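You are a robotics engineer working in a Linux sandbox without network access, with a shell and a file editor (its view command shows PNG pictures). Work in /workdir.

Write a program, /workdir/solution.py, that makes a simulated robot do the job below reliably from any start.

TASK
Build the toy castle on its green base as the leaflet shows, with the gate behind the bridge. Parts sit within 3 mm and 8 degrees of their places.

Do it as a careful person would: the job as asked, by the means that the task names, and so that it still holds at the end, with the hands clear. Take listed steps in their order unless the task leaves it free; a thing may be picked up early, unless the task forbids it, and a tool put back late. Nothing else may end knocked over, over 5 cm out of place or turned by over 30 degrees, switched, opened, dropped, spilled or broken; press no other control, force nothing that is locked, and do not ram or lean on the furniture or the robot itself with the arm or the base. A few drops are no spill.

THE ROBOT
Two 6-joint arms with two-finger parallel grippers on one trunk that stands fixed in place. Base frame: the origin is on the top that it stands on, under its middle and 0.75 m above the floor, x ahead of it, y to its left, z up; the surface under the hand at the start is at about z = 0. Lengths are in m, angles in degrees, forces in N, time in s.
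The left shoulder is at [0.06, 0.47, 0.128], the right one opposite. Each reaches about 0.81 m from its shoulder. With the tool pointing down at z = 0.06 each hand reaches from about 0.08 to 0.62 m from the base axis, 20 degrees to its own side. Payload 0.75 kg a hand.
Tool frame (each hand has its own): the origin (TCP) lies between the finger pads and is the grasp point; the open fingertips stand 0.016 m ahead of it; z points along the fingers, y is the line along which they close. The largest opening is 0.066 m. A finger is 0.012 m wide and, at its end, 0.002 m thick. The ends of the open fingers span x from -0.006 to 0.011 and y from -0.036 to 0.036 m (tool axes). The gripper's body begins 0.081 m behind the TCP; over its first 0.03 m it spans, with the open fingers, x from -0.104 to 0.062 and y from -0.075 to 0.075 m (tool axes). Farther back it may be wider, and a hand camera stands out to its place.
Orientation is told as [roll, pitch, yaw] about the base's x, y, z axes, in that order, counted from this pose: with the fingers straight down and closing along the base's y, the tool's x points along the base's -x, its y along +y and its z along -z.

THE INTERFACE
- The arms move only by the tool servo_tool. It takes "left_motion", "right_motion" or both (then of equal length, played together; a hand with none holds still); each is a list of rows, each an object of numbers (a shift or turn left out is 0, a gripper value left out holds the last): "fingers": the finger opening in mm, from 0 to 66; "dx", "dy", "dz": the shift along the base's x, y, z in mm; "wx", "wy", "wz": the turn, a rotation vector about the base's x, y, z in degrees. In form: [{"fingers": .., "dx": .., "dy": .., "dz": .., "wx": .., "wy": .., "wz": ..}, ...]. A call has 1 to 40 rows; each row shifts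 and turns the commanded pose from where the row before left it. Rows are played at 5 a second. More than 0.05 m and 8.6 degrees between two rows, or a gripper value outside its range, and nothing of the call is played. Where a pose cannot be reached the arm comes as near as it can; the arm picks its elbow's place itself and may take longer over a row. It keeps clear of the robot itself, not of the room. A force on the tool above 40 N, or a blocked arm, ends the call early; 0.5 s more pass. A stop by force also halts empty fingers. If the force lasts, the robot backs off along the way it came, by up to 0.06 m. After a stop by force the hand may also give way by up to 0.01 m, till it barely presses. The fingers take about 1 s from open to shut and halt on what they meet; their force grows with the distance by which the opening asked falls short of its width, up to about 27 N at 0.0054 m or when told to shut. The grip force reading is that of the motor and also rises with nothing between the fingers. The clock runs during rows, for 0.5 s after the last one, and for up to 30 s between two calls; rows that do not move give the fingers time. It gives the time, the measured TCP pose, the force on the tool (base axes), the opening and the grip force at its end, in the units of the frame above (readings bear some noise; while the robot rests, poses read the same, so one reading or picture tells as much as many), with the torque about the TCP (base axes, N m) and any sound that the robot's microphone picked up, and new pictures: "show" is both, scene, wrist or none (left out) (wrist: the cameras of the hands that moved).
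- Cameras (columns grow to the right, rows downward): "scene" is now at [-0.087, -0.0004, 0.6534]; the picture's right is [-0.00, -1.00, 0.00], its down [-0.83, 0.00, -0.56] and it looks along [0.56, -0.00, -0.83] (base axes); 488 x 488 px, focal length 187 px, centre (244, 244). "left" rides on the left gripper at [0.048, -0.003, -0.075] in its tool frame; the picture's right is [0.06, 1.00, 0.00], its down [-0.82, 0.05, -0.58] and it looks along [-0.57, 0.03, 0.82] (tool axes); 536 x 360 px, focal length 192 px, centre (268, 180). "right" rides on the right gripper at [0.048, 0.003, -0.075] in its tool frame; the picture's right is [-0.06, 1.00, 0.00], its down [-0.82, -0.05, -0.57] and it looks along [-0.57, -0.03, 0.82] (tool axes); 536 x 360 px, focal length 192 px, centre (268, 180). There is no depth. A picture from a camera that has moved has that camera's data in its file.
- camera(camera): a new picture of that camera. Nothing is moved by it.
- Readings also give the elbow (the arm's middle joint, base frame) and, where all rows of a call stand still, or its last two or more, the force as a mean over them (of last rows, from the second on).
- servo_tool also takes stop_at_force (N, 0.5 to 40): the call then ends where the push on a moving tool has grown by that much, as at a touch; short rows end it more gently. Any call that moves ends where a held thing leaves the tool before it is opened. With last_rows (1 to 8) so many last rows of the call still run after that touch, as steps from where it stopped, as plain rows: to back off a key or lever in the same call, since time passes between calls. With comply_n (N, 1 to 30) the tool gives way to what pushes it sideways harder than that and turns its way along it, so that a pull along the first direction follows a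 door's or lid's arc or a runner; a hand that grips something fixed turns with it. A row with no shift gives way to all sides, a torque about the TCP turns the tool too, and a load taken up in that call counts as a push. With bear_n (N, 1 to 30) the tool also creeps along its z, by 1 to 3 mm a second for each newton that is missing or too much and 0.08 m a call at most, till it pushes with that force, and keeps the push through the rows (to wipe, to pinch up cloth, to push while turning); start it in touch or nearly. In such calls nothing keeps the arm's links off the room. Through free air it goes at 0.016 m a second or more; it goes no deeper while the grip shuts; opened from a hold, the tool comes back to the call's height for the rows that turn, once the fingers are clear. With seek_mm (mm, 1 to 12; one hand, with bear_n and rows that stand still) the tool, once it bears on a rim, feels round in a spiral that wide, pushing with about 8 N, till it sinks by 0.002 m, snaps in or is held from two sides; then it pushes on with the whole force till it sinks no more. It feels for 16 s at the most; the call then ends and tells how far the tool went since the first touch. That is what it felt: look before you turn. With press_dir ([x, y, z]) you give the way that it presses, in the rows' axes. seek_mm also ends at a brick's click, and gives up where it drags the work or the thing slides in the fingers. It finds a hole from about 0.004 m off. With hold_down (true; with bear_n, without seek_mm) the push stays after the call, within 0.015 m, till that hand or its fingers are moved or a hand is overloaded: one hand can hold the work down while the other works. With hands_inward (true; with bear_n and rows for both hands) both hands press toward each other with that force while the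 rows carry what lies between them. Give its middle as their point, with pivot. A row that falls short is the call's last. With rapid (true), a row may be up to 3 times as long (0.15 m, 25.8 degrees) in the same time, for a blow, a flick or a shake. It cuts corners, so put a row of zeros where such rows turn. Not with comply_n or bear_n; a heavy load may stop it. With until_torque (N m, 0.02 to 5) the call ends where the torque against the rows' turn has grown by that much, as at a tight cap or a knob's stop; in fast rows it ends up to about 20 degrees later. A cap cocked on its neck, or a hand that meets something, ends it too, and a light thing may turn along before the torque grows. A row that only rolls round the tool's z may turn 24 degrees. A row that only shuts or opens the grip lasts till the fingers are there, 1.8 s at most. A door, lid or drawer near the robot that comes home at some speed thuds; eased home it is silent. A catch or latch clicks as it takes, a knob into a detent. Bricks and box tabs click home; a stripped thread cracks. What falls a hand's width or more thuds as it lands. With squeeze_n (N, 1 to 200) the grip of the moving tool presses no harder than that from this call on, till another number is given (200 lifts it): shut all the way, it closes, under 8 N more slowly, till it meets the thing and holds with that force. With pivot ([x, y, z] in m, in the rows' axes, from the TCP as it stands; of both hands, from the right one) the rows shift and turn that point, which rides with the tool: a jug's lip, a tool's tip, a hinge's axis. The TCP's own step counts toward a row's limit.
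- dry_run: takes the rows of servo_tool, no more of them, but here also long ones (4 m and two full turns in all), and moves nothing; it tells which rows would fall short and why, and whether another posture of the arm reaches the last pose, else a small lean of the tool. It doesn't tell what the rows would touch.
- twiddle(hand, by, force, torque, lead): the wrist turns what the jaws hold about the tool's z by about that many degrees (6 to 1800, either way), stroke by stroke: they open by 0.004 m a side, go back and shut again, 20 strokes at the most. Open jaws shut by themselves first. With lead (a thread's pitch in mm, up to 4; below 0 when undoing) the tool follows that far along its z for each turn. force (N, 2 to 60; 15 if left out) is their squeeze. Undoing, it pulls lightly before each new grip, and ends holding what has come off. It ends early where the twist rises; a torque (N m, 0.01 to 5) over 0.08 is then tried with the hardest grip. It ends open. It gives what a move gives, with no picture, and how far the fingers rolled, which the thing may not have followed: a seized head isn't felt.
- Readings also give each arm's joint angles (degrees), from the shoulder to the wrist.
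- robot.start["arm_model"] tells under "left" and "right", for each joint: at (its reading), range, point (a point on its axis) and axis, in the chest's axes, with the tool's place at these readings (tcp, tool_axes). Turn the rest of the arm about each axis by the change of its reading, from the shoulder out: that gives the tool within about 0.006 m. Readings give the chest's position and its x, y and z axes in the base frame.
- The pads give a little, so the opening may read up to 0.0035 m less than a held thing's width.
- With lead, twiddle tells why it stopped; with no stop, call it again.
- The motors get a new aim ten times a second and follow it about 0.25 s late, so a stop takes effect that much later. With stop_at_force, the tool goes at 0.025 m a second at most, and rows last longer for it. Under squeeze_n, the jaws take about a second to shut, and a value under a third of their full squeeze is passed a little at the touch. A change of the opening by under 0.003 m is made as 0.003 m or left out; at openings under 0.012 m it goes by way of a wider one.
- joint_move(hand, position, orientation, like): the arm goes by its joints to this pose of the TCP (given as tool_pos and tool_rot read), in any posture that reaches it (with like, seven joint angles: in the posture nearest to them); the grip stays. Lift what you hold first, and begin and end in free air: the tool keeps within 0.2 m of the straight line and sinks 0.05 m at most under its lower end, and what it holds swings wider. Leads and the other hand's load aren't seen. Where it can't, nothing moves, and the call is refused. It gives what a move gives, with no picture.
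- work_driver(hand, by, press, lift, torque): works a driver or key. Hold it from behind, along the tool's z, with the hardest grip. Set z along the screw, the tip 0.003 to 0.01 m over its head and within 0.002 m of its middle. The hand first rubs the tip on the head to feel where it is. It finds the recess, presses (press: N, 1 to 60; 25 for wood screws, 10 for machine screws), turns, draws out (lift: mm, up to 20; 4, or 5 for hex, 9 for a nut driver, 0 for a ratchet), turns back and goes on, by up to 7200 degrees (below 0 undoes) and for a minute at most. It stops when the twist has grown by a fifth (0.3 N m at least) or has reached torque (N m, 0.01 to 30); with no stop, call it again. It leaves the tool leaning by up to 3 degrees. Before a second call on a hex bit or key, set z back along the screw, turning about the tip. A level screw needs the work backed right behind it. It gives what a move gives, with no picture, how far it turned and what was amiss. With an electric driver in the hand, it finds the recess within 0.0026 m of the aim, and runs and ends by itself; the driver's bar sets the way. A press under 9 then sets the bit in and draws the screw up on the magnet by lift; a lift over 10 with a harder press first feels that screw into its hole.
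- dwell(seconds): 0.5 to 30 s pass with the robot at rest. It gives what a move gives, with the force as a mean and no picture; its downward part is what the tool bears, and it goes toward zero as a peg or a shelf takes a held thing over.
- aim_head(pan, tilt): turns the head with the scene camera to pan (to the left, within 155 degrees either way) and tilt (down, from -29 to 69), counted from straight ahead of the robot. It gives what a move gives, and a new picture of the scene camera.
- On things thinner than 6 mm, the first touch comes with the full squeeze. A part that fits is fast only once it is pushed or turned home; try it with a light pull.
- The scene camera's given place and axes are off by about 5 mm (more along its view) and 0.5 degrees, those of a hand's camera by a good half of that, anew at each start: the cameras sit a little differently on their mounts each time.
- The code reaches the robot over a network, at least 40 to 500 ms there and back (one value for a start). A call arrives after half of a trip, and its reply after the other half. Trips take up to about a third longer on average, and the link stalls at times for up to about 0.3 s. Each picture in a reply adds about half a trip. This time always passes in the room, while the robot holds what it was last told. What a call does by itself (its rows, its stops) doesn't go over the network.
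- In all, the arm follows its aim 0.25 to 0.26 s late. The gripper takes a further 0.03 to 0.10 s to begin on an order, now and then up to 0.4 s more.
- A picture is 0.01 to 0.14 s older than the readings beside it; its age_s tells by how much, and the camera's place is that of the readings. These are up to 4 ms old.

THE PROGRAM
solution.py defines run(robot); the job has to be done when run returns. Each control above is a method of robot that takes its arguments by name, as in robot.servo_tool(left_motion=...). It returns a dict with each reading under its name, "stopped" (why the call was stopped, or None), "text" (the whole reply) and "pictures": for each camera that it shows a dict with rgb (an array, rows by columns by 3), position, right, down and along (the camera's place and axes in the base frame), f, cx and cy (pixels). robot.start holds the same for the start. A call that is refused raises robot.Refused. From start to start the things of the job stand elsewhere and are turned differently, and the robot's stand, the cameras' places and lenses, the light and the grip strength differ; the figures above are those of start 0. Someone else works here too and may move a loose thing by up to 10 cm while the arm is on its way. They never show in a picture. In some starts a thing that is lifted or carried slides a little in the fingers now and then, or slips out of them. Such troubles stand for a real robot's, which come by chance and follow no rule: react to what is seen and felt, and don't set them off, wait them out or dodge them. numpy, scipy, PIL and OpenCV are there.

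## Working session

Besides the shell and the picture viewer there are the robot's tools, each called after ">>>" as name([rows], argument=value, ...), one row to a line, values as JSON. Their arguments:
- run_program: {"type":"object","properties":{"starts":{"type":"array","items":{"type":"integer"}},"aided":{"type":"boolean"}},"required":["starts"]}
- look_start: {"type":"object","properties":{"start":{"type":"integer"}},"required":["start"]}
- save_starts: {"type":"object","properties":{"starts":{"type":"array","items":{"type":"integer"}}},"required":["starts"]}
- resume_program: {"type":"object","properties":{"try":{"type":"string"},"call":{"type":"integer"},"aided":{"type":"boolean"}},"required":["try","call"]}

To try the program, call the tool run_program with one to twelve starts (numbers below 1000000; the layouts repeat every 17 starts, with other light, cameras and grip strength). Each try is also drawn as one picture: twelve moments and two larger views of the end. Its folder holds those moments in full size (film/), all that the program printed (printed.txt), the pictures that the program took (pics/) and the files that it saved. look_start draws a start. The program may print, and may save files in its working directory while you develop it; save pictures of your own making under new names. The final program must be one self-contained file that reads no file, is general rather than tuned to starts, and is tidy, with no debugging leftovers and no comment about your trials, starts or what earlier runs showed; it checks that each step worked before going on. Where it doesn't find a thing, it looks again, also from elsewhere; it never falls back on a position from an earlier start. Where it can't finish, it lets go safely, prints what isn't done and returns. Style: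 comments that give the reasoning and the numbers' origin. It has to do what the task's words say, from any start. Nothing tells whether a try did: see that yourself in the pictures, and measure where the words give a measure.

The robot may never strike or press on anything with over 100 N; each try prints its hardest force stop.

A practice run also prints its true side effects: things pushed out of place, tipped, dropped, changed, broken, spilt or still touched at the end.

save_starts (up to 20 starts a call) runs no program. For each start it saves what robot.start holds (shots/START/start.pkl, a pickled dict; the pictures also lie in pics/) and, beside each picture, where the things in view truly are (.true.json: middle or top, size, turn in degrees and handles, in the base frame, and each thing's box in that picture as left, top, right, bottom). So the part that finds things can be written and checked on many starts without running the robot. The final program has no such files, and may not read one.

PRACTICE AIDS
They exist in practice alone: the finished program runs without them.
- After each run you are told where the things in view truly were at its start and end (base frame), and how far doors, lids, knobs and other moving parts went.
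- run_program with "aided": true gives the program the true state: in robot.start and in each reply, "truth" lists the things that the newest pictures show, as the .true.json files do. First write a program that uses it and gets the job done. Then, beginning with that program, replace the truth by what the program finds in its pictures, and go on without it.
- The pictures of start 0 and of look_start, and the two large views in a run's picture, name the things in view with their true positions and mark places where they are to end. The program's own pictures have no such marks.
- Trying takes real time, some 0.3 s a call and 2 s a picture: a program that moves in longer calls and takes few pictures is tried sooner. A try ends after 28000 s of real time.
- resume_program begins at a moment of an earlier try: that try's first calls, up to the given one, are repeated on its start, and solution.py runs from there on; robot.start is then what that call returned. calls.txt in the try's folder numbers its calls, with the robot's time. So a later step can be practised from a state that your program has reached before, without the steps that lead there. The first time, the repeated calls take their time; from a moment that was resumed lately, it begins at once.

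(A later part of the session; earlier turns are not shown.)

```bash
cd /workdir && sed -n 420,900p tmp/final.py
```

```text
class Thing(Body):
    """Its parent is the arm while it is held, and the base once it is built in. `home` is then the
    middle of its place, in the base's frame. `merit` is the best evidence that there has been for it."""

    def __init__(self, kind, T):
        super().__init__(T, SHAPES[kind])
        self.kind, self.votes, self.home, self.merit = kind, np.zeros(FACINGS.get(kind, 1)), None, 0.0


class View(Body):
    """A picture and the pose of the camera that took it."""

    def __init__(self, picture, T, parent=None):
        super().__init__(T, None, parent)
        self.rgb = picture["rgb"].astype(np.float32)
        self.f = picture["f"]
        self.centre = np.array([picture["cx"], picture["cy"]]) - 0.5  # pixel middles are whole
        self.hidden = np.zeros(self.rgb.shape[:2], bool)
        self.smooth = cv2.GaussianBlur(self.rgb, (0, 0), 0.6)
        self.slopes = [cv2.Scharr(self.smooth, -1, *order) / 32 for order in ((1, 0), (0, 1))]
        # Slope of an edge that is just clearly there: the grain plus 2 % of the brightness.
        self.faint = 2.0 + 0.02 * cv2.blur(self.rgb.mean(2), (5, 5))
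        self.maps = {}

    def pixels(self, local):
        """Pixels of points given in the camera's axes."""
        return self.centre + self.f * local[..., :2] / np.maximum(local[..., 2:], 1.0)

    def index(self, pixels):
        """Row and column of each pixel, and whether it is in the picture and not hidden."""
        height, width = self.hidden.shape
        column = np.clip(pixels[..., 0] + 0.5, 0, width - 1).astype(int)
        row = np.clip(pixels[..., 1] + 0.5, 0, height - 1).astype(int)
        inside = (column > 2) & (column < width - 3) & (row > 2) & (row < height - 3)
        return row, column, inside & ~self.hidden[row, column]

    def locate(self, points):
        return self.index(self.pixels(carry(inverse(self.T), points)))

    def share(self, body):
        """How much of the body is in the picture."""
        return self.locate(carry(body.T, body.shape.skin))[2].mean()

    def cover(self, bodies, margin):
        """The pixels that these bodies cover, and `margin` more round them."""
        cover = np.zeros(self.hidden.shape, np.uint8)
        for body in bodies:
            for solid in body.shape.solids:
                local = carry(inverse(self.T) @ body.T, solid.corners)
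                front, back = local[local[:, 2] >= 5], local[local[:, 2] < 5]
                cut = [a + (b - a) * (a[2] - 5) / (a[2] - b[2]) for a in front for b in back]
                if len(front):
                    outline = self.pixels(np.vstack([front, *cut])).round().astype(np.int32)
                    cv2.fillConvexPoly(cover, cv2.convexHull(outline), 1)
        return cv2.dilate(cover, np.ones((2 * margin + 1,) * 2, np.uint8)) > 0

    def edge_points(self, body, blockers, spacing=3.0):
        """The points on the body's edges that this camera sees, about `spacing` pixels apart: their
        numbers in the shape, their pixels, the edges' normals and the length that each stands for."""
        shape = body.shape
        to_camera = inverse(self.T) @ body.T
        sight = shape.points - inverse(to_camera)[:3, 3]
        left, right = (np.einsum("ij,ij->i", sight, side) < 0 for side in (shape.left, shape.right))
        local = carry(to_camera, shape.points)
        pixels = self.pixels(local)
        facing = np.where(shape.soft, left ^ right, left | right)
        ids = np.flatnonzero(facing & self.index(pixels)[2] & (local[:, 2] > 15))
        along = self.pixels(local[ids] + shape.steps[ids] @ to_camera[:3, :3].T) - pixels[ids]
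        length = np.linalg.norm(along, axis=1)
        thin = np.diff(np.cumsum(length) // spacing, prepend=-1) > 0
        ids, along, length = ids[thin], along[thin], np.maximum(length[thin], spacing)
        rays = carry(body.T, shape.points[ids] + 0.15 * shape.out[ids]) - self.T[:3, 3]
        seen = np.ones(len(ids), bool)
        for blocker in blockers if len(ids) else ():
            seen[seen] = blocker.meets(self.T[:3, 3], rays[seen]) == 1
        return ids[seen], pixels[ids[seen]], unit(along[seen, ::-1] * [-1, 1]), length[seen]

    def edges_near(self, pixels, normals, reach):
        """For each point the four clearest edges along its normal: distances and clearness (0..1)."""
        step = max(0.5, reach / 10)
        ts = np.arange(-reach - step, reach + 1.5 * step, step)
        line = pixels[:, None] + ts[:, None] * normals[:, None]
        across = along = 0
        for aside in (-1.5, 0, 1.5):
            at = (line + aside * (normals[:, ::-1] * [-1, 1])[:, None]).astype(np.float32)
            gx, gy = (cv2.remap(s, at, None, cv2.INTER_CUBIC) / 3 for s in self.slopes)
            across = across + gx * normals[:, :1, None] + gy * normals[:, 1:, None]
            along = along + gy * normals[:, :1, None] - gx * normals[:, 1:, None]
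        across, along = np.linalg.norm(across, axis=2), np.linalg.norm(along, axis=2)
        before, here, after = across[:, :-2], across[:, 1:-1], across[:, 2:]
        row, column, usable = self.index(line[:, 1:-1])
        peak = (here > before) & (here >= after) & (here > 2 * along[:, 1:-1]) & usable
        place = ts[1:-1] + step * (after - before) / np.maximum(4 * here - 2 * before - 2 * after, 1e-6)
        # A sharpened picture has a halo beside each edge: a peak next to a far higher one is not real.
        crest = cv2.dilate(across, np.ones((1, 2 * round(2.5 / step) + 1), np.uint8))[:, 1:-1]
        clear = here ** 2 / (here ** 2 + self.faint[row, column] ** 2)
        clear *= peak * np.minimum(1, 2 * here / (crest + 1e-6)) ** 2
        best = np.argsort(-clear, axis=1)[:, :4]
        return np.take_along_axis(place * peak, best, 1), np.take_along_axis(clear, best, 1)

    def edge_map(self, spread):
        """For eight directions, how near each pixel is to a clear edge of that direction (0..1)."""
        if spread not in self.maps:
            gx, gy = self.slopes
            xx, yy, xy = (cv2.blur((a * b).sum(2), (3, 3)) for a, b in ((gx, gx), (gy, gy), (gx, gy)))
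            power = np.hypot(xx - yy, 2 * xy)
            angle = np.arctan2(2 * xy, xx - yy)
            clear = power / (power + 4 * self.faint ** 2) * ~self.hidden
            layers = [clear * np.maximum(np.cos(angle - k * np.pi / 4), 0) ** 2 for k in range(8)]
            layers = [cv2.dilate(layer.astype(np.float32), np.ones((spread, spread), np.uint8)) for layer in layers]
            layers = [cv2.GaussianBlur(layer, (0, 0), 0.3 * spread) for layer in layers]
            self.maps[spread] = np.array(layers, np.float16)
        return self.maps[spread]

    def edge_values(self, local, normals, spread):
        """How well each edge point (camera axes) lies on an edge, and where it is in the picture."""
        layer = np.rint(np.arctan2(normals[..., 1], normals[..., 0]) * 8 / np.pi).astype(int) % 8
        row, column, usable = self.index(self.pixels(local))
        return self.edge_map(spread)[layer, row, column].astype(np.float32), row, column, usable

    def tints(self):
        """Each pixel's colour against that of the table, in the terms of TINTS."""
        if "tints" not in self.maps:
            log = np.log(self.smooth + 4)
            tints = np.dstack([log.mean(2), log[..., 0] - log[..., 1], log[..., 1] - log[..., 2]])
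            # The table is the brighter half of what is nearly colourless in the working area.
            row, column, usable = self.locate(grid(np.arange(40, 500, 10), span(540, 10), [0]))
            table = tints[row[usable], column[usable]]
            table = table[np.abs(table[:, 1:] - [0.04, 0.1]).max(1) < 0.18]
            if len(table) < 20:
                table = tints.reshape(-1, 3)
            self.maps["tints"] = tints - np.median(table[table[:, 0] >= np.median(table[:, 0])], 0) + [0.05, 0, 0]
        return self.maps["tints"]

    def tint_map(self, kind):
        """How well each pixel's colour suits this kind of thing (0..1)."""
        if kind not in self.maps:
            middle, spread = TINTS[kind]
            misfit = (((self.tints() - middle) / spread) ** 2).sum(2) / 2.5
            self.maps[kind] = (1 / (1 + misfit ** 2)).astype(np.float16)
        return self.maps[kind]


class Match:
    """The bodies' edge points in one view, each with the picture's edges near it."""

    def __init__(self, view, bodies, blockers, reach):
        self.view, self.bodies = view, bodies
        found = [view.edge_points(body, blockers) for body in bodies]
        self.owner = np.concatenate([np.full(len(f[0]), k) for k, f in enumerate(found)])
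        self.ids, self.pixels, self.normals, self.length = map(np.concatenate, zip(*found))
        self.places, self.clear = np.zeros((2, 0, 4))
        self.trust = np.ones(len(self.ids))
        if not len(self.ids):
            return
        self.places, self.clear = view.edges_near(self.pixels, self.normals, reach)
        # Edges that run side by side (the two rims of a chamfer) melt into one in the picture.
        # Trust those less, and leave an edge in the picture to the model's edge nearest to it.
        a, b = cKDTree(self.pixels).query_pairs(5.0, output_type="ndarray").T
        a, b = np.r_[a, b], np.r_[b, a]
        gap = ((self.pixels[b] - self.pixels[a]) * self.normals[a]).sum(1)
        beside = (np.abs((self.normals[a] * self.normals[b]).sum(1)) > 0.9) & (np.abs(gap) > 0.4)
        room = np.full((2, len(self.ids)), 9.0)
        np.minimum.at(room, ((gap[beside] > 0).astype(int), a[beside]), np.abs(gap[beside]))
        self.trust = np.clip(room.min(0) / 4, 0.3, 1) ** 2
        if reach <= 2.5:
            self.clear *= (self.places > -room[0, :, None] / 2 - 0.2) & (self.places < room[1, :, None] / 2 + 0.2)

    def misses(self, tolerance):
        """At the present poses: the points, how far each is from its best edge, the belief in that
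        pairing, and how the miss grows as the point moves."""
        points = np.vstack([carry(body.T, body.shape.points[self.ids[self.owner == k]])
                            for k, body in enumerate(self.bodies)])
        local = carry(inverse(self.view.T), points)
        moved = ((self.view.pixels(local) - self.pixels) * self.normals).sum(1)
        miss = moved[:, None] - self.places
        belief = self.clear / (1 + (miss / tolerance) ** 2) ** 2
        best = belief.argmax(1)[:, None]
        miss, belief = (np.take_along_axis(x, best, 1)[:, 0] for x in (miss, belief))
        slope = np.c_[self.normals, -(self.normals * local[:, :2]).sum(1) / local[:, 2]]
        return points, miss, belief, slope * self.view.f / local[:, 2:] @ self.view.T[:3, :3].T


class Fit:
    """Moves what is in `free` until the bodies' edges lie on those of the pictures.

    `free` maps a body, a hand or a view to the doubt in its pose against its parent: a covariance
    or six deviations (three shifts, three turns, base axes). `others` only hide things or ride
    along. Each stage looks for edges within a narrower reach (pixels)."""

    def __init__(self, views, bodies, free, others=(), reaches=(6, 3.5, 2, 2)):
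        blockers = list(dict.fromkeys([*bodies, *others]))
        self.movers = list(free)
        self.riders = {link for body in [*views, *blockers] for link in body.line()}
        self.prior = block_diag(*(np.linalg.inv(doubt) if np.ndim(doubt) == 2 else np.diag(np.power(doubt, -2.0))
                                  for doubt in free.values()))
        self.gone = np.zeros(len(self.prior))
        for reach in reaches:
            self.matches = [Match(view, bodies, blockers, reach) for view in views]
            for _ in range(4):
                self.improve(max(0.7, reach * 0.4))
        self.tally = {body: np.zeros(2) for body in bodies}
        for match in self.matches:
            weight = match.length * match.trust
            good = weight * np.minimum(1, 1.5 * match.misses(1.2)[2])
            for k, body in enumerate(bodies):
                self.tally[body] += good[match.owner == k].sum(), weight[match.owner == k].sum()

    def rows(self, match, points, slope):
        """How each miss grows with each mover's six numbers."""
        J = np.zeros((len(points), len(self.prior)))
        for k, mover in enumerate(self.movers):
            carried = np.array([mover in body.line() for body in match.bodies], float)
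            sign = carried[match.owner] - (mover in match.view.line())
            lever = np.radians(np.cross(points - mover.middle(), slope))
            J[:, 6 * k:6 * k + 6] = sign[:, None] * np.c_[slope, lever]
        return J

    def improve(self, tolerance):
        self.information, pull = self.prior, self.prior @ self.gone
        for match in self.matches:
            points, miss, belief, slope = match.misses(tolerance)
            # Errors are alike along an edge: 20 pixels of it count as one reading, good to 0.25.
            weight = belief * match.trust * match.length / 20 / 0.25 ** 2
            J = self.rows(match, points, slope)
            self.information = self.information + J.T @ (J * weight[:, None])
            pull = pull + J.T @ (weight * miss)
        step = -np.linalg.solve(self.information, pull)
        self.gone += step
        motions = {m: nudge(s, m.middle()) for m, s in zip(self.movers, step.reshape(-1, 6))}
        for rider in self.riders:
            for link in rider.line():
                if link in motions:
                    rider.T = motions[link] @ rider.T

    def doubt(self, mover):
        k = 6 * self.movers.index(mover)
        return np.linalg.inv(self.information)[k:k + 6, k:k + 6]

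    def seen(self, body):
        """Length of the body's edges that should be in sight, in pixels."""
        return self.tally.get(body, (0, 0))[1]

    def shows(self, thing):
        """Whether that is enough to judge by. The flag is small, but nothing else is as red."""
        return self.seen(thing) > (35 if thing.kind == "flag" else 70)

    def quality(self, body):
        """Share of them that was found: 0.6 to 0.9 for a true pose, under 0.45 for a false one."""
        return self.tally.get(body, (0, 0))[0] / max(self.seen(body), 1.0)

    def evidence(self, body):
        return (self.quality(body) - 0.45) * self.seen(body)


def peaks(options, scores, apart, count):
    """Numbers of the best options, no two of them nearer than `apart`."""
    chosen, scores = [], np.array(scores, float)
    while len(chosen) < count and scores.max(initial=-np.inf) > -np.inf:
        chosen.append(scores.argmax())
        scores[np.linalg.norm(options - options[chosen[-1]], axis=1) < apart] = -np.inf
    return chosen


def likely_steps(view, bodies, blockers, steps, pivot, spread=5, count=3):
    """Of many motions of the bodies (six numbers each, base axes, about the pivot), the few that
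    lay their edges best on the picture's."""
    found = [(body, *view.edge_points(body, blockers, 5.0)) for body in bodies]
    points = np.vstack([carry(body.T, body.shape.points[ids]) for body, ids, *_ in found])
    if len(points) < 10:
        return []
    some = np.unique(np.linspace(0, len(points) - 1, 160).astype(int))
    points, normals = points[some], np.vstack([f[3] for f in found])[some]
    turns = view.T[:3, :3].T @ Rotation.from_rotvec(steps[:, 3:], degrees=True).as_matrix()
    shifts = carry(inverse(view.T), pivot + steps[:, :3])
    local = np.float32(points - pivot) @ np.float32(turns.transpose(0, 2, 1)) + np.float32(shifts[:, None])
    values, _, _, usable = view.edge_values(local, normals, spread)
    where = view.pixels(local[:, ::20]).reshape(len(steps), -1)
    apart = 1.2 * spread * np.sqrt(where.shape[1] / 2)
    return [nudge(steps[k], pivot) for k in peaks(where, np.where(usable, values, 0.25).mean(1), apart, count)]


# ---------------------------------------------------------------------------------------------
# Finding things whose place is not known.
# ---------------------------------------------------------------------------------------------

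CELL = 55.0  # within this width a thing shows nearly the same edges
SPOTS = grid(span(CELL / 2, 5), span(CELL / 2, 5), [0]).astype(np.float32)
STANDING = (3, 3, 0.05, 0.05, 0.05, 4)  # doubts in the pose of a thing that stands on a level top
LYING = (3, 3, 2, 4, 4, 4)


def twins(kind):
    return [pose(yaw=yaw) for yaw in range(0, 360, REPEAT[kind])]


def upright(kind):
    """Poses to try for a standing thing. Which of its six corners is which is settled afterwards."""
    if kind == "leaflet":
        return [pose(yaw=yaw) for yaw in span(18, 3)]
    whole, step = {"base": (60, 4), "tower": (60, 10), "flag": (360, 20)}.get(kind, (REPEAT[kind], 10))
    return [pose(yaw=yaw) for yaw in range(0, whole, step)]


def tipping(kind, T):
    """The tilt at which a part that rests at T would fall over. The weight of a hollow part may be
    centred up to a fifth of its height above its shape's middle, so there are several answers."""
    shape = SHAPES[kind]
    corners, rise = carry(T, shape.corners), np.ptp(shape.corners[:, 2]) / 5 * (kind in HOLLOW)
    middles = carry(T, shape.inside.mean(0) + np.outer(np.linspace(0, rise, 5), UP))
    foot = ConvexHull(corners[corners[:, 2] < 0.3, :2]).equations
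    return np.degrees(np.arctan2(-(middles[:, :2] @ foot[:, :2].T + foot[:, 2]).max(1), middles[:, 2]))


def righting(up):
    """The shortest turn that makes this direction point up."""
    axis = np.cross(up, UP) if up[2] > -0.999 else np.eye(3)[0]
    return unit(axis) * np.degrees(np.arccos(np.clip(up[2], -1, 1)))


@functools.cache
def rests(kind, repeats=True):
    """The ways in which a part can rest on the table, upright first: on each side of its hull
    where it is not about to tip. Without `repeats`, those that look alike are given once."""
    middle, found = SHAPES[kind].inside.mean(0), [np.eye(4)]
    for plane in sorted(Solid(SHAPES[kind].corners).planes, key=lambda p: -(p[:3] @ middle + p[3])):
        R = turn(righting(-plane[:3]))
        T = pose(-(plane[:3] @ middle + plane[3]) * UP - R @ middle, R)
        alike = [known @ twin for known in found for twin in twins(kind)[:1 if repeats else None]]
        if all(T[2, :3] @ known[2, :3] < 0.97 for known in alike) and tipping(kind, T).max() > 3:
            found.append(T)
    return found


def settled(kind, T, floor=0.0):
    """Where a part comes to rest that is left at T: it tips onto the nearest of its sides."""
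    rest = max(rests(kind), key=lambda rest: rest[2, :3] @ T[2, :3])
    corners = carry(T, SHAPES[kind].corners)
    T = nudge(np.r_[0, 0, 0, righting(T[:3, :3] @ rest[2, :3])], corners[corners[:, 2].argmin()]) @ T
    return shifted(T, (floor - Body(T, SHAPES[kind]).lowest()) * UP)


def is_resting(thing):
    """Whether it is flat on the table, and does not lean on anything."""
    return norm(offset(thing.T, settled(thing.kind, thing.T))) < 1


def is_standing(thing):
    return lean_of(thing.T) < 1 and abs(thing.T[2, 3]) < 1


def toppled(kind):
    return [pose(yaw=yaw) @ rest for rest in rests(kind, False)[1:] for yaw in range(0, 360, 12)]


def cells(xs, ys, z=0.0):
    return grid(np.arange(xs[0], xs[1] + 1, CELL), np.arange(ys[0], ys[1] + 1, CELL), [z])


def score_cell(kind, cell, postures, view, taken):
    """The best spot in this cell for each posture, by colour and by edges: (score, pose)."""
    shape, far = SHAPES[kind], norm(view.T[:3, 3] - cell)

    def tint(points):
        row, column, usable = view.locate(points)
        usable &= ~taken[row, column]
        return (view.tint_map(kind)[row, column] * usable).sum(-1, float) / (usable.sum(-1) + 0.2 * points.shape[-2])

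    if tint((cell + SPOTS[::2, None] + np.outer([4, 20, 45], UP))[:, :, None]).max() < 0.3:
        return []
    found = []
    for posture in postures:
        body = Body(shifted(posture, cell), shape)
        tints = tint(carry(body.T, shape.inside[:24]) + SPOTS[:, None])
        good = np.flatnonzero(tints > 0.35)
        if len(good):
            ids, _, normals, _ = view.edge_points(body, (), 4.0)
            points = carry(inverse(view.T) @ body.T, shape.points[ids]).astype(np.float32)
            blur = 3 if far > 350 else 5 if far > 190 else 9  # about what 5 mm look like from there
            shifts = SPOTS[good] @ view.T[:3, :3]
            values, row, column, usable = view.edge_values(points + shifts[:, None], normals, blur)
            usable &= ~taken[row, column]
            scores = (values * usable).sum(1) / (usable.sum(1) + 15) * np.sqrt(tints[good])
            found.append((scores.max(), shifted(body.T, SPOTS[good[scores.argmax()]])))
    return found


def face(thing, views, others, doubt, reaches=(2.5, 2)):
    """Little tells which way round a tower or the base is, so each picture has a vote."""
    start, tries, rolls = thing.T, [], is_resting(thing) and not is_standing(thing)
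    for k in range(len(thing.votes)):
        thing.T = start @ pose(yaw=360 * k / len(thing.votes))
        if rolls:  # a tower lies higher on its ribs than on its side
            thing.T = shifted(thing.T, -thing.lowest() * UP)
        thing.votes[k] += Fit(views, [thing], {thing: doubt}, others, reaches).evidence(thing)
        tries.append(thing.T)
    best = thing.votes.argmax()
    thing.T, thing.votes = tries[best], np.roll(thing.votes, -best)


def find_pennant(flag, views, others, favour=15):
    """The flag's edges fit at nearly any turn, so its pennant is found by colour. Red pixels speak
    for a turn, colourless ones against it, and those between (a roof, or glare) not at all. Another
    turn has to beat the present one by `favour` pixels, and by twice that if it is far from it."""
    yaws = span(179, 3)
    votes = -favour * np.abs(yaws) / 180
    for view in views:
        eye = view.T[:3, 3]
        front = [body for body in others if norm(body.middle() - eye) < norm(flag.middle() - eye)
                 and body.shape is not SHAPES["base"]]
        red = np.interp(view.tints()[..., 1], (0.03, 0.12, 0.45, 0.6), (-1, 0, 0, 1))
        red = np.maximum(red, np.minimum(cv2.dilate(red, np.ones((3, 3))), 0))  # its rim may be a pixel off
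        red[view.hidden | view.cover([Body(flag.T, POLE), *front], 1)] = 0
        votes += [red[view.cover([Body(flag.T @ pose(yaw=yaw), PENNANT)], 0)].sum() for yaw in yaws]
    if votes.max() > votes[np.abs(yaws) < 5].max() + favour:
        flag.T = flag.T @ pose(yaw=yaws[votes.argmax()])


def tint_of(thing, view, others):
    """How well the colours suit a thing at its pose."""
    points = carry(thing.T, thing.shape.inside[:150])
    row, column, usable = view.locate(points)
    for other in others:
        if other is not thing and other.shape is not SHAPES["base"]:  # things may lie on the base
            usable &= other.meets(view.T[:3, 3], points - view.T[:3, 3]) == 1
    return view.tint_map(thing.kind)[row[usable], column[usable]].sum(dtype=float) / max(usable.sum(), 1)


def levelled(thing, views, others):
    """A fallen part and its fit: flat on the table, unless the pictures clearly say otherwise."""
    level = copy.copy(thing)
    level.T = settled(thing.kind, thing.T)
    fit = Fit(views, [thing], {thing: LYING}, others, (2,))
    level_fit = Fit(views, [level], {level: STANDING}, others)
    if norm(offset(thing.T, level.T)) < 4 or level_fit.evidence(level) > 0.85 * fit.evidence(thing):
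        return level, level_fit
    return thing, fit


def search(kind, count, view, where, postures, others, doubt=STANDING):
    """Things of this kind in the cells `where`, apart from the known `others`, the likeliest first.
    A thing that the picture's border cuts is easily mistaken, so it is left to another picture."""
    taken = view.cover([body for body in others if body.shape is not SHAPES["base"]], 1)
    guesses = [guess for cell in where for guess in score_cell(kind, cell, postures, view, taken)]
    guesses = sorted((guess for guess in guesses if guess[0] > 0.2), key=lambda guess: -guess[0])[:300]
    guesses = [(score, T) for score, T in guesses if view.share(Body(T, SHAPES[kind])) > 0.7]
    marks = np.array([[*carry(T, SHAPES[kind].middle), *(25 * T[:3, 2])] for _, T in guesses])
    found = []
    for k in peaks(marks, [score for score, _ in guesses], 10, 2 * count + 4):
        thing = Thing(kind, guesses[k][1])
        fit = Fit([view], [thing], {thing: doubt}, others, (6, 4, 2.5, 2))
        if kind in (*FACINGS, "flag") and fit.quality(thing) > 0.35:
            if kind == "flag":
                find_pennant(thing, [view], others, 0)
            face(thing, [view], others, doubt)
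            fit = Fit([view], [thing], {thing: doubt}, others, (3, 2))
        if doubt is not STANDING and fit.quality(thing) > 0.5:
            thing, fit = levelled(thing, [view], others)
        tint = tint_of(thing, view, others)
        if fit.quality(thing) > 0.57 and fit.shows(thing) and tint > 0.55:
            thing.merit = fit.evidence(thing) * tint
            found.append(thing)
    return sorted(found, key=lambda thing: -thing.merit)


def first_met(bodies, eye, rays):
    return np.min([body.meets(eye, rays) for body in bodies], 0)


class Witness:
    """Tells for many poses at once how well a part there would suit a picture. The known `others`
    may hide it, and edges that they account for do not speak for it."""

    def __init__(self, view, kind, others):
        self.view, self.kind = copy.copy(view), kind
        pixels = grid(*(range(0, size, 2) for size in view.hidden.shape))[:, ::-1]
        rays = np.c_[(pixels - view.centre) / view.f, np.ones(len(pixels))] @ view.T[:3, :3].T
        self.depth = 1000 * first_met(others, view.T[:3, 3], 1000 * rays).reshape(len(view.hidden) // 2, -1)
        known = np.zeros(view.hidden.shape, np.uint8)
        for body in others:
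```

```bash
cd /workdir && sed -n 900,1420p tmp/final.py
```

```text
        for body in others:
            known[view.index(view.edge_points(body, others, 1.0)[1])[:2]] = 1
        new = cv2.dilate(known, np.ones((3, 3), np.uint8))[..., None] == 0
        self.view.slopes, self.view.maps = [slope * new for slope in view.slopes], {}

    def evidence(self, turns, shifts, blur):
        """The length of the edges that are found, less a quarter of all that should be in sight."""
        view, shape = self.view, SHAPES[self.kind]
        turns = (turns.transpose(0, 2, 1) @ view.T[:3, :3]).astype(np.float32)
        shifts = carry(inverse(view.T), shifts)[:, None].astype(np.float32)
        inside = shape.inside[:30] @ turns + shifts
        row, column, usable = view.index(view.pixels(inside))
        usable &= inside[..., 2] < self.depth[row // 2, column // 2]
        tint = (view.tint_map(self.kind)[row, column] * usable).sum(1, float) / (usable.sum(1) + 1)
        some = np.linspace(0, len(shape.points) - 1, 130).astype(int)
        local, steps, *sides = (vectors[some].astype(np.float32) @ turns
                                for vectors in (shape.points, shape.steps, shape.left, shape.right))
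        local += shifts
        left, right = ((local * side).sum(2) < 0 for side in sides)
        along = view.pixels(local + steps) - view.pixels(local)
        values, row, column, usable = view.edge_values(local, along[..., ::-1] * [-1, 1], blur)
        usable &= np.where(shape.soft[some], left ^ right, left | right)
        usable &= local[..., 2] < self.depth[row // 2, column // 2] + 3
        return ((values * tint[:, None] - 0.25) * usable * np.linalg.norm(along, axis=2)).sum(1)


def rummage(kind, views, centre, reach, others):
    """Likely poses within `reach` of the centre for a part that may lean on others, turned any way.
    Poses are drawn at random and let down onto what is known; the best are varied, ever less."""
    shape, chance, count = SHAPES[kind], np.random.default_rng(0), 5000
    witnesses = [Witness(view, kind, others) for view in views]
    xs, eye = span(reach + 100, 3), np.r_[centre[:2], 1e5]
    heights = eye[2] * (1 - first_met(others, eye, grid(xs, xs, [-eye[2]]))).reshape(len(xs), -1)
    heights = cv2.erode(heights, np.ones((3, 3), np.uint8))  # so that it can sink in beside a wall
    skin = np.vstack([shape.corners[::2], shape.skin[::6]]) - shape.middle
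    postures = [T[:3, :3] for T in rests(kind) + 3 * [np.eye(4)]]
    turns = np.array([turn(0, 0, chance.uniform(0, 360)) @ postures[k % len(postures)] for k in range(count)])
    turns = np.vstack([turns, Rotation.random(2 * count, chance).as_matrix()])
    spots = chance.uniform(-reach, reach, (len(turns), 2))
    for size, blur in zip((14, 12, 10, 8, 6, 5, 4, 3, 2, 0), (13, 13, 9, 9, 9, 5, 5, 5, 3, 3)):  # mm, pixels
        points = skin @ turns.transpose(0, 2, 1)
        i, j = np.clip((points[..., :2] + spots[:, None] - xs[0]) / 3 + 0.5, 0, len(xs) - 1).astype(int).T
        middles = np.c_[centre[:2] + spots, (heights[i, j].T - points[..., 2]).max(1)]
        shifts = middles - turns @ shape.middle
        scores = np.concatenate([sum(witness.evidence(turns[batch], shifts[batch], blur) for witness in witnesses)
                                 for batch in np.array_split(np.arange(len(turns)), 6)])
        best = peaks(np.c_[middles, shape.radius * turns[..., 2], 20 * turns[..., 0]], scores, size + 14, 5 * size + 6)
        parents = np.r_[best, chance.choice(best, count)]
        scatter = np.vstack([np.zeros((len(best), 5)), chance.normal(0, size, (count, 5))])
        turns = Rotation.from_rotvec(scatter[:, 2:] / shape.radius).as_matrix() @ turns[parents]
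        spots = spots[parents] + scatter[:, :2]
    return [pose(shifts[k], turns[n]) for n, k in enumerate(best)]


# ---------------------------------------------------------------------------------------------
# An arm: its kinematics, what its readings get wrong, and how it trails its command.
# ---------------------------------------------------------------------------------------------

class Trouble(Exception):
    """A step has not worked. The job goes on from what is then seen."""


# The links are those of robot.start["arm_model"]: waist, shoulder, elbow and a three-axis wrist.
# The ranges stop short of the joints' own, of the straight elbow and of the straight wrist.
AXES = np.eye(3)[[2, 1, 1, 2, 1, 2]]
LENGTHS = (0.0, 305.94, 300.0, 0.0, 0.0, 200.0)
RANGES = np.array([(-135, 135), (-88, 79), (14, 161), (-170, 170), (12, 123), (-171, 171)])
DOWN = np.diag([-1.0, 1.0, -1.0])
WIDEST = 66.0

# The true hand differs from the read one by four sets of six numbers, which are learnt from the
# pictures: the arm's mounting, its joints' zeros, the tool's seat, and a rest that changes from
# posture to posture. These are their sizes, as found by fitting them to many views of the base.
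FLAWS = np.array([8, 8, 3, 0.5, 0.5, 1, 0.1, 0.5, 0.5, 3, 2, 3,
                  0.6, 0.6, 0.8, 0.3, 0.3, 0.1, 0.6, 0.6, 0.6, 0.1, 0.1, 0.1])

# Without load, a joint follows once its command leads by this many degrees (stepped to and fro).
PLAY = np.array([0.13, 0.3, 0.05, 0.13, 0.15, 0.1])


def camera_pose(picture):
    axes = Rotation.from_matrix(np.c_[picture["right"], picture["down"], picture["along"]])
    return pose(1000 * np.array(picture["position"]), axes.as_matrix())


def fingers_at(T, opening, shapes=FINGERS, parent=None):
    return [Body(T @ pose((0, side * opening / 2, 0)), shape, parent) for side, shape in shapes.items()]


class Arm(Body):
    """T is where the hand is believed to be truly; q are the joint angles as they are read."""

    def __init__(self, robot, side):
        super().__init__(np.eye(4), GRIPPER)
        self.robot, self.side, self.sign = robot, side, 1 if side == "left" else -1
        self.shoulder = np.array([60.0, 470.0 * self.sign, 128.0])
        self.flaws, self.doubt = np.zeros(24), np.diag(FLAWS ** 2)
        self.held = None
        self.command = self.reading(robot.start)
        self.q, self.drag = self.solve(self.command), np.zeros((2, 6))
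        self.note(robot.start)
        self.told_mount = inverse(self.command) @ camera_pose(robot.start["pictures"][side])
        self.mount = self.find_mount(robot.start["pictures"][side])

    def links(self, q):
        """Poses at the ends of the six links; the last is the tool's."""
        T, ends = pose(self.shoulder), []
        for angle, axis, length in zip(q, AXES, LENGTHS):
            R = turn(angle * axis)
            T = T @ pose(length * R[:, 2], R)
            ends.append(T)
        return ends

    def solve(self, T):
        """Joint angles for a read pose, elbow up. Beyond the reach the elbow comes out straight."""
        x, y, z = T[:3, 3] - LENGTHS[5] * T[:3, 2] - self.shoulder
        upper, lower = LENGTHS[1:3]
        waist = np.arctan2(y, x)
        elbow = np.arccos(np.clip((x * x + y * y + z * z - upper ** 2 - lower ** 2) / (2 * upper * lower), -1, 1))
        shoulder = np.arctan2(np.hypot(x, y), z) - np.arctan2(lower * np.sin(elbow), upper + lower * np.cos(elbow))
        M = (turn(0, 0, np.degrees(waist)) @ turn(0, np.degrees(shoulder + elbow), 0)).T @ T[:3, :3]
        return np.degrees([waist, shoulder, elbow, np.arctan2(M[1, 2], M[0, 2]),
                           np.arccos(np.clip(M[2, 2], -1, 1)), np.arctan2(M[2, 1], -M[2, 0])])

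    def truly(self, q):
        mount, zeros, tool, rest = self.flaws.reshape(4, 6)
        T = nudge(mount, self.shoulder) @ self.links(q + zeros)[-1] @ as_pose(tool)
        return nudge(rest, T[:3, 3]) @ T

    def joints_for(self, T):
        mount, zeros, tool, rest = self.flaws.reshape(4, 6)
        T = nudge(-rest, T[:3, 3]) @ T
        return self.solve(inverse(nudge(mount, self.shoulder)) @ T @ inverse(as_pose(tool))) - zeros

    @staticmethod
    def spare(q):
        """Degrees by which the joints are within their ranges."""
        return min((q - RANGES[:, 0]).min(), (RANGES[:, 1] - q).min())

    def leverage(self):
        """How the hand's pose changes with each of the flaws."""
        def turns(axes, points):
            return np.vstack([np.radians(np.cross(axes, self.T[:3, 3] - points)).T, axes.T])

        starts = [pose(self.shoulder), *self.links(self.q + self.flaws[6:12])[:-1]]
        axes = np.array([T[:3, :3] @ axis for T, axis in zip(starts, AXES)])
        return np.hstack([np.eye(6, 3), turns(np.eye(3), self.shoulder), turns(axes, np.array(starts)[:, :3, 3]),
                          block_diag(self.T[:3, :3], self.T[:3, :3]), np.eye(6)])

    def pose_doubt(self):
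        J = self.leverage()
        return J @ self.doubt @ J.T

    def learn(self, doubt):
        """A picture has moved T, and leaves this doubt in it: a Kalman step for the flaws."""
        before = self.pose_doubt()
        gain = self.doubt @ self.leverage().T @ np.linalg.inv(before)
        self.flaws = self.flaws + gain @ offset(self.truly(self.q), self.T)
        self.flaws[18:] += offset(self.truly(self.q), self.T)
        self.doubt = self.doubt - gain @ (before - doubt) @ gain.T + np.diag((0.03 * FLAWS) ** 2)

    def reading(self, reply):
        turned = Rotation.from_euler("xyz", reply[f"{self.side}_tool_rot"], degrees=True)
        return pose(1000 * np.array(reply[f"{self.side}_tool_pos"]), turned.as_matrix() @ DOWN)

    def note(self, reply):
        self.opening = 1000 * reply[f"{self.side}_grip_width"]
        self.told_joints = reply[f"{self.side}_joint angles"]
        self.arrive(self.reading(reply))

    def arrive(self, read):
        """Take a new reading. The rest of the error is forgotten over some 40 degrees of travel."""
        q = self.solve(read)
        kept = np.r_[np.ones(18), np.full(6, np.exp(-norm(q - self.q) / 40))]
        self.flaws = self.flaws * kept
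        self.doubt = self.doubt * np.outer(kept, kept) + np.diag((1 - kept ** 2) * FLAWS ** 2)
        T = self.truly(q)
        if self.held:
            self.held.T = T @ inverse(self.T) @ self.held.T
        self.q, self.T = q, T

    def find_mount(self, picture):
        """The camera's true place on the hand, from where it sees the fingers. It starts from the
        drawing's place (the mean of the told ones), which is off by 2 to 3 mm along each axis."""
        along = unit(np.array([-0.5735, 0.0343 * self.sign, 0.8184]))
        down = unit(np.cross(along, [0.0597 * self.sign, 0.9982, 0]))
        view = View(picture, pose((47.5, -3 * self.sign, -75.6), np.c_[np.cross(down, along), down, along]))
        fingers = fingers_at(np.eye(4), self.opening, FINGER_EDGES)
        steps = grid(span(8, 1), span(8, 1), span(9, 1.5), [0], [0], [0])
        view.T = inverse(likely_steps(view, fingers, (), steps, np.zeros(3))[0]) @ view.T
        Fit([view], fingers, {view: (3, 3, 3, 0.25, 0.25, 0.25)})
        return view.T

    def view(self):
        """A picture from the hand's camera. Its told place is a fresh reading of the tool's, too."""
        picture = self.robot.camera(camera=self.side)["pictures"][self.side]
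        self.arrive(camera_pose(picture) @ inverse(self.told_mount))
        view = View(picture, self.T @ self.mount, self)
        for bulge in (0, 3):  # a finger's round shoulder stands out that far from its shape
            view.hidden |= view.cover(fingers_at(self.T, self.opening + 2 * bulge), 3)
        view.hidden[-8:] = True  # the gripper's body may show there
        return view

    def parts(self, T, opening):
        """Gripper, fingers and forearm, with the tool at this pose."""
        forearm = self.links(self.joints_for(T) + self.flaws[6:12])[2]
        return [Body(T, GRIPPER), *fingers_at(T, opening), Body(forearm, FOREARM)]

    def foot(self):
        return Body(nudge(self.flaws[:6], self.shoulder) @ pose(self.shoulder * [1, 1, 0]), PEDESTAL)

    def own_gap(self, T, opening):
        """The hand's clearance to its foot as the robot reckons it, which is by the readings."""
        read, foot = self.links(self.joints_for(T))[-1], Body(pose(self.shoulder * [1, 1, 0]), PEDESTAL)
        return min(map(foot.gap, [Body(read, GRIPPER), *fingers_at(read, opening)]))

    def play(self, rows, **options):
        """Play rows. A stop or a row that falls short leaves the command somewhere else."""
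        for first in range(0, len(rows), 40):
            reply = self.robot.servo_tool(**{f"{self.side}_motion": rows[first:first + 40]}, **options)
            self.note(reply)
            if reply["stopped"]:
                self.command = self.reading(reply)
                raise Trouble(reply["stopped"])
            if "out of reach" in reply["text"]:
                self.anchor()
                raise Trouble(f"the {self.side} arm has fallen short")

    def can_play(self, rows):
        return "short" not in self.robot.dry_run(**{f"{self.side}_motion": rows})["text"]

    def can_reach(self, poses):
        """Whether the robot, which keeps clear of itself, would let the hand go through these poses."""
        aims = [*np.linspace(self.q, self.joints_for(poses[0]), 12), *map(self.joints_for, poses)]
        return self.can_play(self.rows_to(aims, split=False)[0])

    def rows_to(self, aims, split=True):
        """Rows that lead the command through these joint angles, split to keep within a row's limits."""
        rows, command = [], self.command
        for aim in aims:
            step = offset(command, self.links(aim)[-1])
            count = int(max(norm(step[:3]) / 45, norm(step[3:]) / 8)) * split + 1
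            rows += [dict(zip(("dx", "dy", "dz", "wx", "wy", "wz"), (step / count).tolist()))] * count
            command = self.links(aim)[-1]
        return rows, command

    def leads(self, q):
        """What a joint's command must be ahead of it to turn it back, to rest it and to turn it on.
        Shoulder and elbow sag under the links' weight, and their friction grows with that load
        (fitted to readings); `drag` is what this robot has been found to need beyond that."""
        upper, lower = np.sin(np.radians([q[1], q[1] + q[2]]))
        sag = -np.array([0, 0.93 * upper + 0.55 * lower, 0.72 * lower, 0, 0, 0])
        back, on = sag + np.outer([-1, 1], PLAY + 0.5 * np.abs(sag)) + self.drag
        return np.array([back, (back + on) / 2, on])

    def follow(self, path, free=True):
        """Move through these true poses, one to a row. Each joint's command leads it on its way and
        is centred at the end, so that the arm does not creep on. In free air, half of what a joint
        then lacks is added to its lead; the rest may be the aims' scatter of about 0.1 degrees."""
        aims, mark, ways = [], self.q, np.zeros(6, int)
        for q in map(self.joints_for, path):
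            if self.spare(q) < min(0, self.spare(self.q)) - 1.5:
                raise Trouble(f"the {self.side} arm cannot reach that far")
            moved = np.abs(q - mark) > 0.03
            ways, mark = np.where(moved, np.sign(q - mark).astype(int), ways), np.where(moved, q, mark)
            aims.append(q + self.leads(q)[ways + 1, range(6)])
        rows, command = self.rows_to([*aims, aims[-1], aims[-1], q + self.leads(q)[1]])
        if len(path) > 4 and not self.can_play(rows[:40]):
            raise Trouble(f"the {self.side} arm would meet the robot")
        self.command = command
        self.play(rows)
        if np.abs(q - self.q).max() > 8:
            raise Trouble(f"the {self.side} arm is not where it was sent")
        if free:
            self.drag = np.clip(self.drag + (0.3 + 0.2 * np.outer([-1, 1], ways)) * (q - self.q), -1.5, 1.5)

    def glide(self, goal, step=20.0, free=True):
        """Straight to the goal, at `step` mm a row."""
        way = offset(self.T, goal)
        count = int(max(norm(way[:3]), 4 * norm(way[3:])) / step) + 1
        self.follow([between(self.T, goal, (k + 1) / count) for k in range(count)], free)

    def miss(self, goal, point=TIP):
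        """How far a point that rides on the tool is from where it should be. Height matters less."""
        error = (carry(goal, point) - carry(self.T, point)) * [1, 1, 0.5]
        return np.hypot(norm(error), 0.7 * norm(offset(self.T, goal)[3:]))

    def settle(self, goal, tolerance, point=TIP):
        for _ in range(6):
            if self.miss(goal, point) < tolerance:
                break
            self.glide(goal, 10)

    def anchor(self):
        """Rows are steps from a command that is not told. A move by joints sets it outright. A nearly
        straight elbow could flip over on its way, so that is bent to 20 degrees, with the hand kept level."""
        bend = max(0, 20 - self.q[2]) * np.array([0, -0.6, 1, 0, -0.4, 0])
        command = self.links(self.q + bend + self.leads(self.q)[1])[-1]
        like = self.told_joints + np.insert(bend, 2, 0)
        angles = Rotation.from_matrix(command[:3, :3] @ DOWN).as_euler("xyz", degrees=True)
        with contextlib.suppress(self.robot.Refused):  # the leads then have more to learn
            self.note(self.robot.joint_move(hand=self.side, position=(command[:3, 3] / 1000).tolist(),
                                            orientation=angles.tolist(), like=like.tolist()))
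            self.command = command

    def set_fingers(self, opening, **options):
        self.play([{"fingers": float(min(opening, WIDEST))}, {"dx": 0.0}, {"dx": 0.0}], **options)


# ---------------------------------------------------------------------------------------------
# The scene: what stands where. Every picture corrects it, and the arm that took it.
# ---------------------------------------------------------------------------------------------

KIT = {"roof": 3, "tower": 3, "turret": 3, "gate": 1, "battlement": 2, "keep": 1, "bridge": 1, "flag": 1}
NEARBY = cells((30, 580), (-522.5, 523))   # where the parts are laid out
AFAR = cells((-25, 800), (-687.5, 688))    # as far as a hand gets, for what has rolled away
SURE = 40  # a merit that chance likenesses, such as the leaflet's margin to a wall, stay well under


def spread(doubt, T=np.eye(4)):
    """Covariance in base axes of six deviations along the axes of T."""
    R = block_diag(T[:3, :3], T[:3, :3])
    return R @ np.diag(np.square(doubt)) @ R.T


def pin_down(view, mover, bodies, others, doubt, least=0.47, leaps=()):
    """Fit one pose that may be far off. Unless the present one leads to a good fit, start again from
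    the likeliest of many others within its doubt, also after each of the motions `leaps`. Returns
    the quality of the best; if that is under `least`, all stays as it was and the answer is 0."""
    start = {body: body.T for body in {mover, view, *bodies, *others} if mover in body.line()}

    def restore(poses, motion=np.eye(4)):
        for body, T in poses.items():
            body.T = motion @ T

    def attempt(motion, favour=0.0):
        restore(start, motion)
        fit = Fit([view], bodies, {mover: doubt}, others)
        seen, evidence = sum(map(fit.seen, bodies)), sum(map(fit.evidence, bodies))
        return evidence + favour * seen, 0.45 + evidence / max(seen, 1), {body: body.T for body in start}

    # Another pose has to be better by more than the qualities' scatter. Most of the flag's edges
    # are those of its pole, which fit well even if it has slid or turned.
    tries = [attempt(np.eye(4), 0.04)]
    for leap in [np.eye(4), *leaps] if tries[0][1] < 0.6 or mover.shape is SHAPES["flag"] else ():
        restore(start, leap)
        steps = np.random.default_rng(0).multivariate_normal(np.zeros(6), 2 * doubt, 4000)
        motions = likely_steps(view, bodies, [*bodies, *others], steps, mover.middle())
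        tries += [attempt((inverse(motion) if view in start else motion) @ leap) for motion in motions]
    _, quality, poses = max(tries, key=lambda t: t[0])
    restore(poses if quality >= least else start)
    return quality * (quality >= least)


@functools.cache
def halo(kind):
    """Where a loose part may be once someone has moved it by up to 100 mm."""
    height = SHAPES[kind].corners[:, 2].max() - 6
    return Shape([cylinder((-250, 270), (height, 270))], spacing=20.0)


class Scene:
    def __init__(self, robot):
        self.robot = robot
        self.arms = [Arm(robot, side) for side in ("left", "right")]
        self.base = self.leaflet = None
        self.parts, self.lost = [], []

    def missing(self, merit=0):
        """How many parts of each kind are not known, or not with this merit."""
        return collections.Counter(KIT) - collections.Counter(part.kind for part in self.parts if part.merit >= merit)

    def forget(self, part):
        self.parts.remove(part)
        self.lost.append(part)
        part.parent = None

    def standing(self):
        """All that is there, but for the arms and what they hold."""
        bodies = [Body(pose(), CAMERA_POST), *map(Arm.foot, self.arms), self.leaflet, self.base, *self.parts]
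        return [body for body in bodies if body and body.parent not in self.arms]

    def obstacles(self, arm):
        """All that this arm must keep clear of."""
        other = self.arms[arm is self.arms[0]]
        return self.standing() + other.parts(other.T, other.opening)

    def halos(self, arm):
        """An empty hand passes high over wherever a loose part may be by now. One that has slipped
        out over the base may have stayed that high."""
        loose = self.lost + [part for part in self.parts if not part.parent and not arm.held]
        lifts = [part.lowest() * (norm(part.middle()[:2] - self.base.T[:2, 3]) < 130) for part in loose]
        return [Body(pose([*part.middle()[:2], lift]), halo(part.kind)) for part, lift in zip(loose, lifts)]

    def doubt(self, thing):
        """How far a thing may be from where it was last seen, when nothing has touched it."""
        if thing is self.base:
            return spread((1, 1, 0.02, 0.02, 0.02, 0.4))
        spin = spread((0, 0, 0, 0, 0, thing.kind == "flag"), thing.T)  # it is round
        if thing.parent is self.base:
            return spread((0.4, 0.4, 0.05, 0.05, 0.05, 1)) + 2 ** 2 * spin
        if thing.parent:  # flat pads leave it free to slide along them and to turn between them
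            return spread((1, 0.4, 1, 0.5, 1.5, 0.6), thing.parent.T) + 0.7 ** 2 * spin
        return spread((1.5, 1.5, 0.02, 0.02, 0.02, 2) if is_resting(thing) else (1.5, 1.5, 1, 2, 2, 2)) + 8 ** 2 * spin

    def rein_in(self, thing, play):
        """The errors of many fits must not add up: a built part stays within this play of its place."""
        if thing.parent is self.base:
            aside = (thing.T[:3, 3] - carry(self.base.T, thing.home)) * [1, 1, 0]
            thing.T = shifted(thing.T, -unit(aside) * max(0, norm(aside) - play))

    def look(self, arm, touched=None):
        """Take a picture with this hand and correct all that it shows. `touched` gives wider doubts
        for things that may have moved. Returns the view, and for each thing that shows well enough
        the quality of its fit."""
        view, touched = arm.view(), touched or {}
        for part in self.parts:
            self.rein_in(part, 1.3)
        others = self.obstacles(arm)
        near = [thing for thing in [self.base, *self.parts] if thing is not arm.held
                and norm(thing.middle() - view.T[:3, 3]) < 480 and view.share(thing) > 0]
        if arm.held:
            self.find_in_hand(arm, view, others)
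            others.append(arm.held)
        steady = [thing for thing in near if thing not in touched] or near
        if steady:
            pin_down(view, arm, steady, others, arm.pose_doubt() + spread((1.5, 1.5, 0.5, 0.1, 0.1, 0.3)))
        for thing in near:
            if thing in touched:
                pin_down(view, thing, [thing], others, touched[thing])
        things, qualities = near + [arm.held] * bool(arm.held), {}
        # What does not fit must not pull the rest along: go again without it.
        start = {body: body.T for body in (arm, view, self.base, *self.parts)}
        while things:
            doubts = {arm: arm.pose_doubt(), **{thing: self.doubt(thing) for thing in things}}
            fit = Fit([view], things, doubts, others, (4, 2.5, 2))
            qualities.update({thing: fit.quality(thing) for thing in things if fit.shows(thing)})
            fitting = [thing for thing in things if qualities.get(thing, 1) > 0.42]
            if fitting == things:
                arm.learn(fit.doubt(arm))
                for thing in things:
                    thing.merit = max(thing.merit, fit.evidence(thing))
                break
            things = fitting
            for body, T in start.items():
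                body.T = T
        for thing in near:
            if qualities.get(thing, 1) < 0.55:  # it may have caught on the wrong edges
                self.rein_in(thing, 0.4)
            if qualities.get(thing, 1) < (0.65 if thing.kind == "flag" else 0.5) and not thing.parent:
                qualities[thing] = self.recheck(thing, qualities[thing], view, others)
            if thing in self.parts and not thing.parent and qualities.get(thing, 1) > 0.42:
                if thing.kind == "flag":
                    find_pennant(thing, [view], others)
                elif thing.kind in FACINGS and np.ptp(np.sort(thing.votes)[-2:]) < 120:
                    face(thing, [view], others, self.doubt(thing))
        view.on_base = inverse(self.base.T) @ view.T  # this stays true when the base's pose is corrected
        return view, qualities

    def find_in_hand(self, arm, view, others):
        """A held part may have slid a little, or else have sunk between the pads or swung round their ends."""
        part = arm.held
        quality = pin_down(view, part, [part], others, 9 * self.doubt(part))
        if quality < 0.6:
            slips = [(15, 0), (30, 0), (50, 0), *((0, swing) for swing in (-75, -50, -25, 25, 50, 75))]
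            leaps = [nudge(np.r_[-sunk * UP, swing * arm.T[:3, 1]], carry(arm.T, TIP)) for sunk, swing in slips]
            pin_down(view, part, [part], others, spread((5, 1.5, 5, 8, 9, 5), arm.T), max(0.6, quality + 0.2), leaps)

    def recheck(self, thing, before, view, others):
        """A loose thing is not seen well at its pose: look round that, and forget it if it is gone.
        From afar, its colour there is enough to keep it, and a sliver beside the fingers proves nothing."""
        wide = (5, 5, 0.02, 0.02, 0.02, 3 if thing is self.base else 8) if is_resting(thing) else (3, 3, 3, 5, 5, 5)
        quality = pin_down(view, thing, [thing], others, spread(wide), least=np.clip(before + 0.15, 0.55, 0.65))
        if not quality and before < 0.33 and thing is not self.base and view.share(thing) > 0.3:
            if norm(thing.middle() - view.T[:3, 3]) < 250 or tint_of(thing, view, others) < 0.7:
                self.forget(thing)
        return quality or before

    def refit(self, part, views):
        """A copy of a built part as these pictures together show it, free to stand high or to lean,
        and the quality of its fit: 0 if they hardly show it. The flag is tried at several turns."""
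        def fitted(T):
            thing = Thing(part.kind, T)
            fit = Fit(views, [thing], {thing: (1.5, 1.5, 1.5, 1, 1, 3)}, others)
            return fit.evidence(thing), thing, max(fit.quality(thing), 0.01) * fit.shows(thing)

        others = [body for body in self.standing() if body is not part]
        for view in views:
            view.T = self.base.T @ view.on_base
        _, thing, quality = fitted(part.T)
        if part.kind == "flag":
            find_pennant(thing, views, others)
            _, thing, quality = max((fitted(thing.T @ pose(yaw=yaw)) for yaw in (0, -6, 6)), key=lambda t: t[0])
        return thing, quality

    def find(self, arm, view, lying):
        """Look through a picture for the parts that are missing, and return those that it shows.
        At first, one that has never shown well does not keep a better one from being found."""
        where = [cell for cell in (AFAR if lying else NEARBY) if norm(cell - view.T[:3, 3]) < 450]
        if lying:
            where += list(carry(self.base.T, cells((-82.5, 83), (-82.5, 83), PLATE)))
        others, known, sure, found = self.obstacles(arm), len(self.parts), 0 if lying else SURE, []
        for kind, count in self.missing(sure).items():
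            found += search(kind, count, view, where, upright(kind), others)
            if lying:
                found += search(kind, count, view, where, toppled(kind), others, LYING)
        for thing in sorted(found, key=lambda thing: -thing.merit):
            if thing.kind in self.missing(min(thing.merit, sure)) and not any(map(thing.overlaps, self.obstacles(arm))):
                self.parts.append(thing)
        return self.parts[known:]

    def study(self, kind, views, centre, reach, guesses=()):
        """Look for a missing part in several pictures at once, however it lies."""
        others, found = self.standing(), []
        for T in [*guesses, *rummage(kind, views, centre, reach, others)]:
            thing = Thing(kind, T)
            face(thing, views, others, (6, 6, 6, 10, 10, 10), (6, 4, 2.5, 2))
            if kind == "flag":
                find_pennant(thing, views, others)
            thing, fit = levelled(thing, views, others)
            tint = max(tint_of(thing, view, others) for view in views)
```

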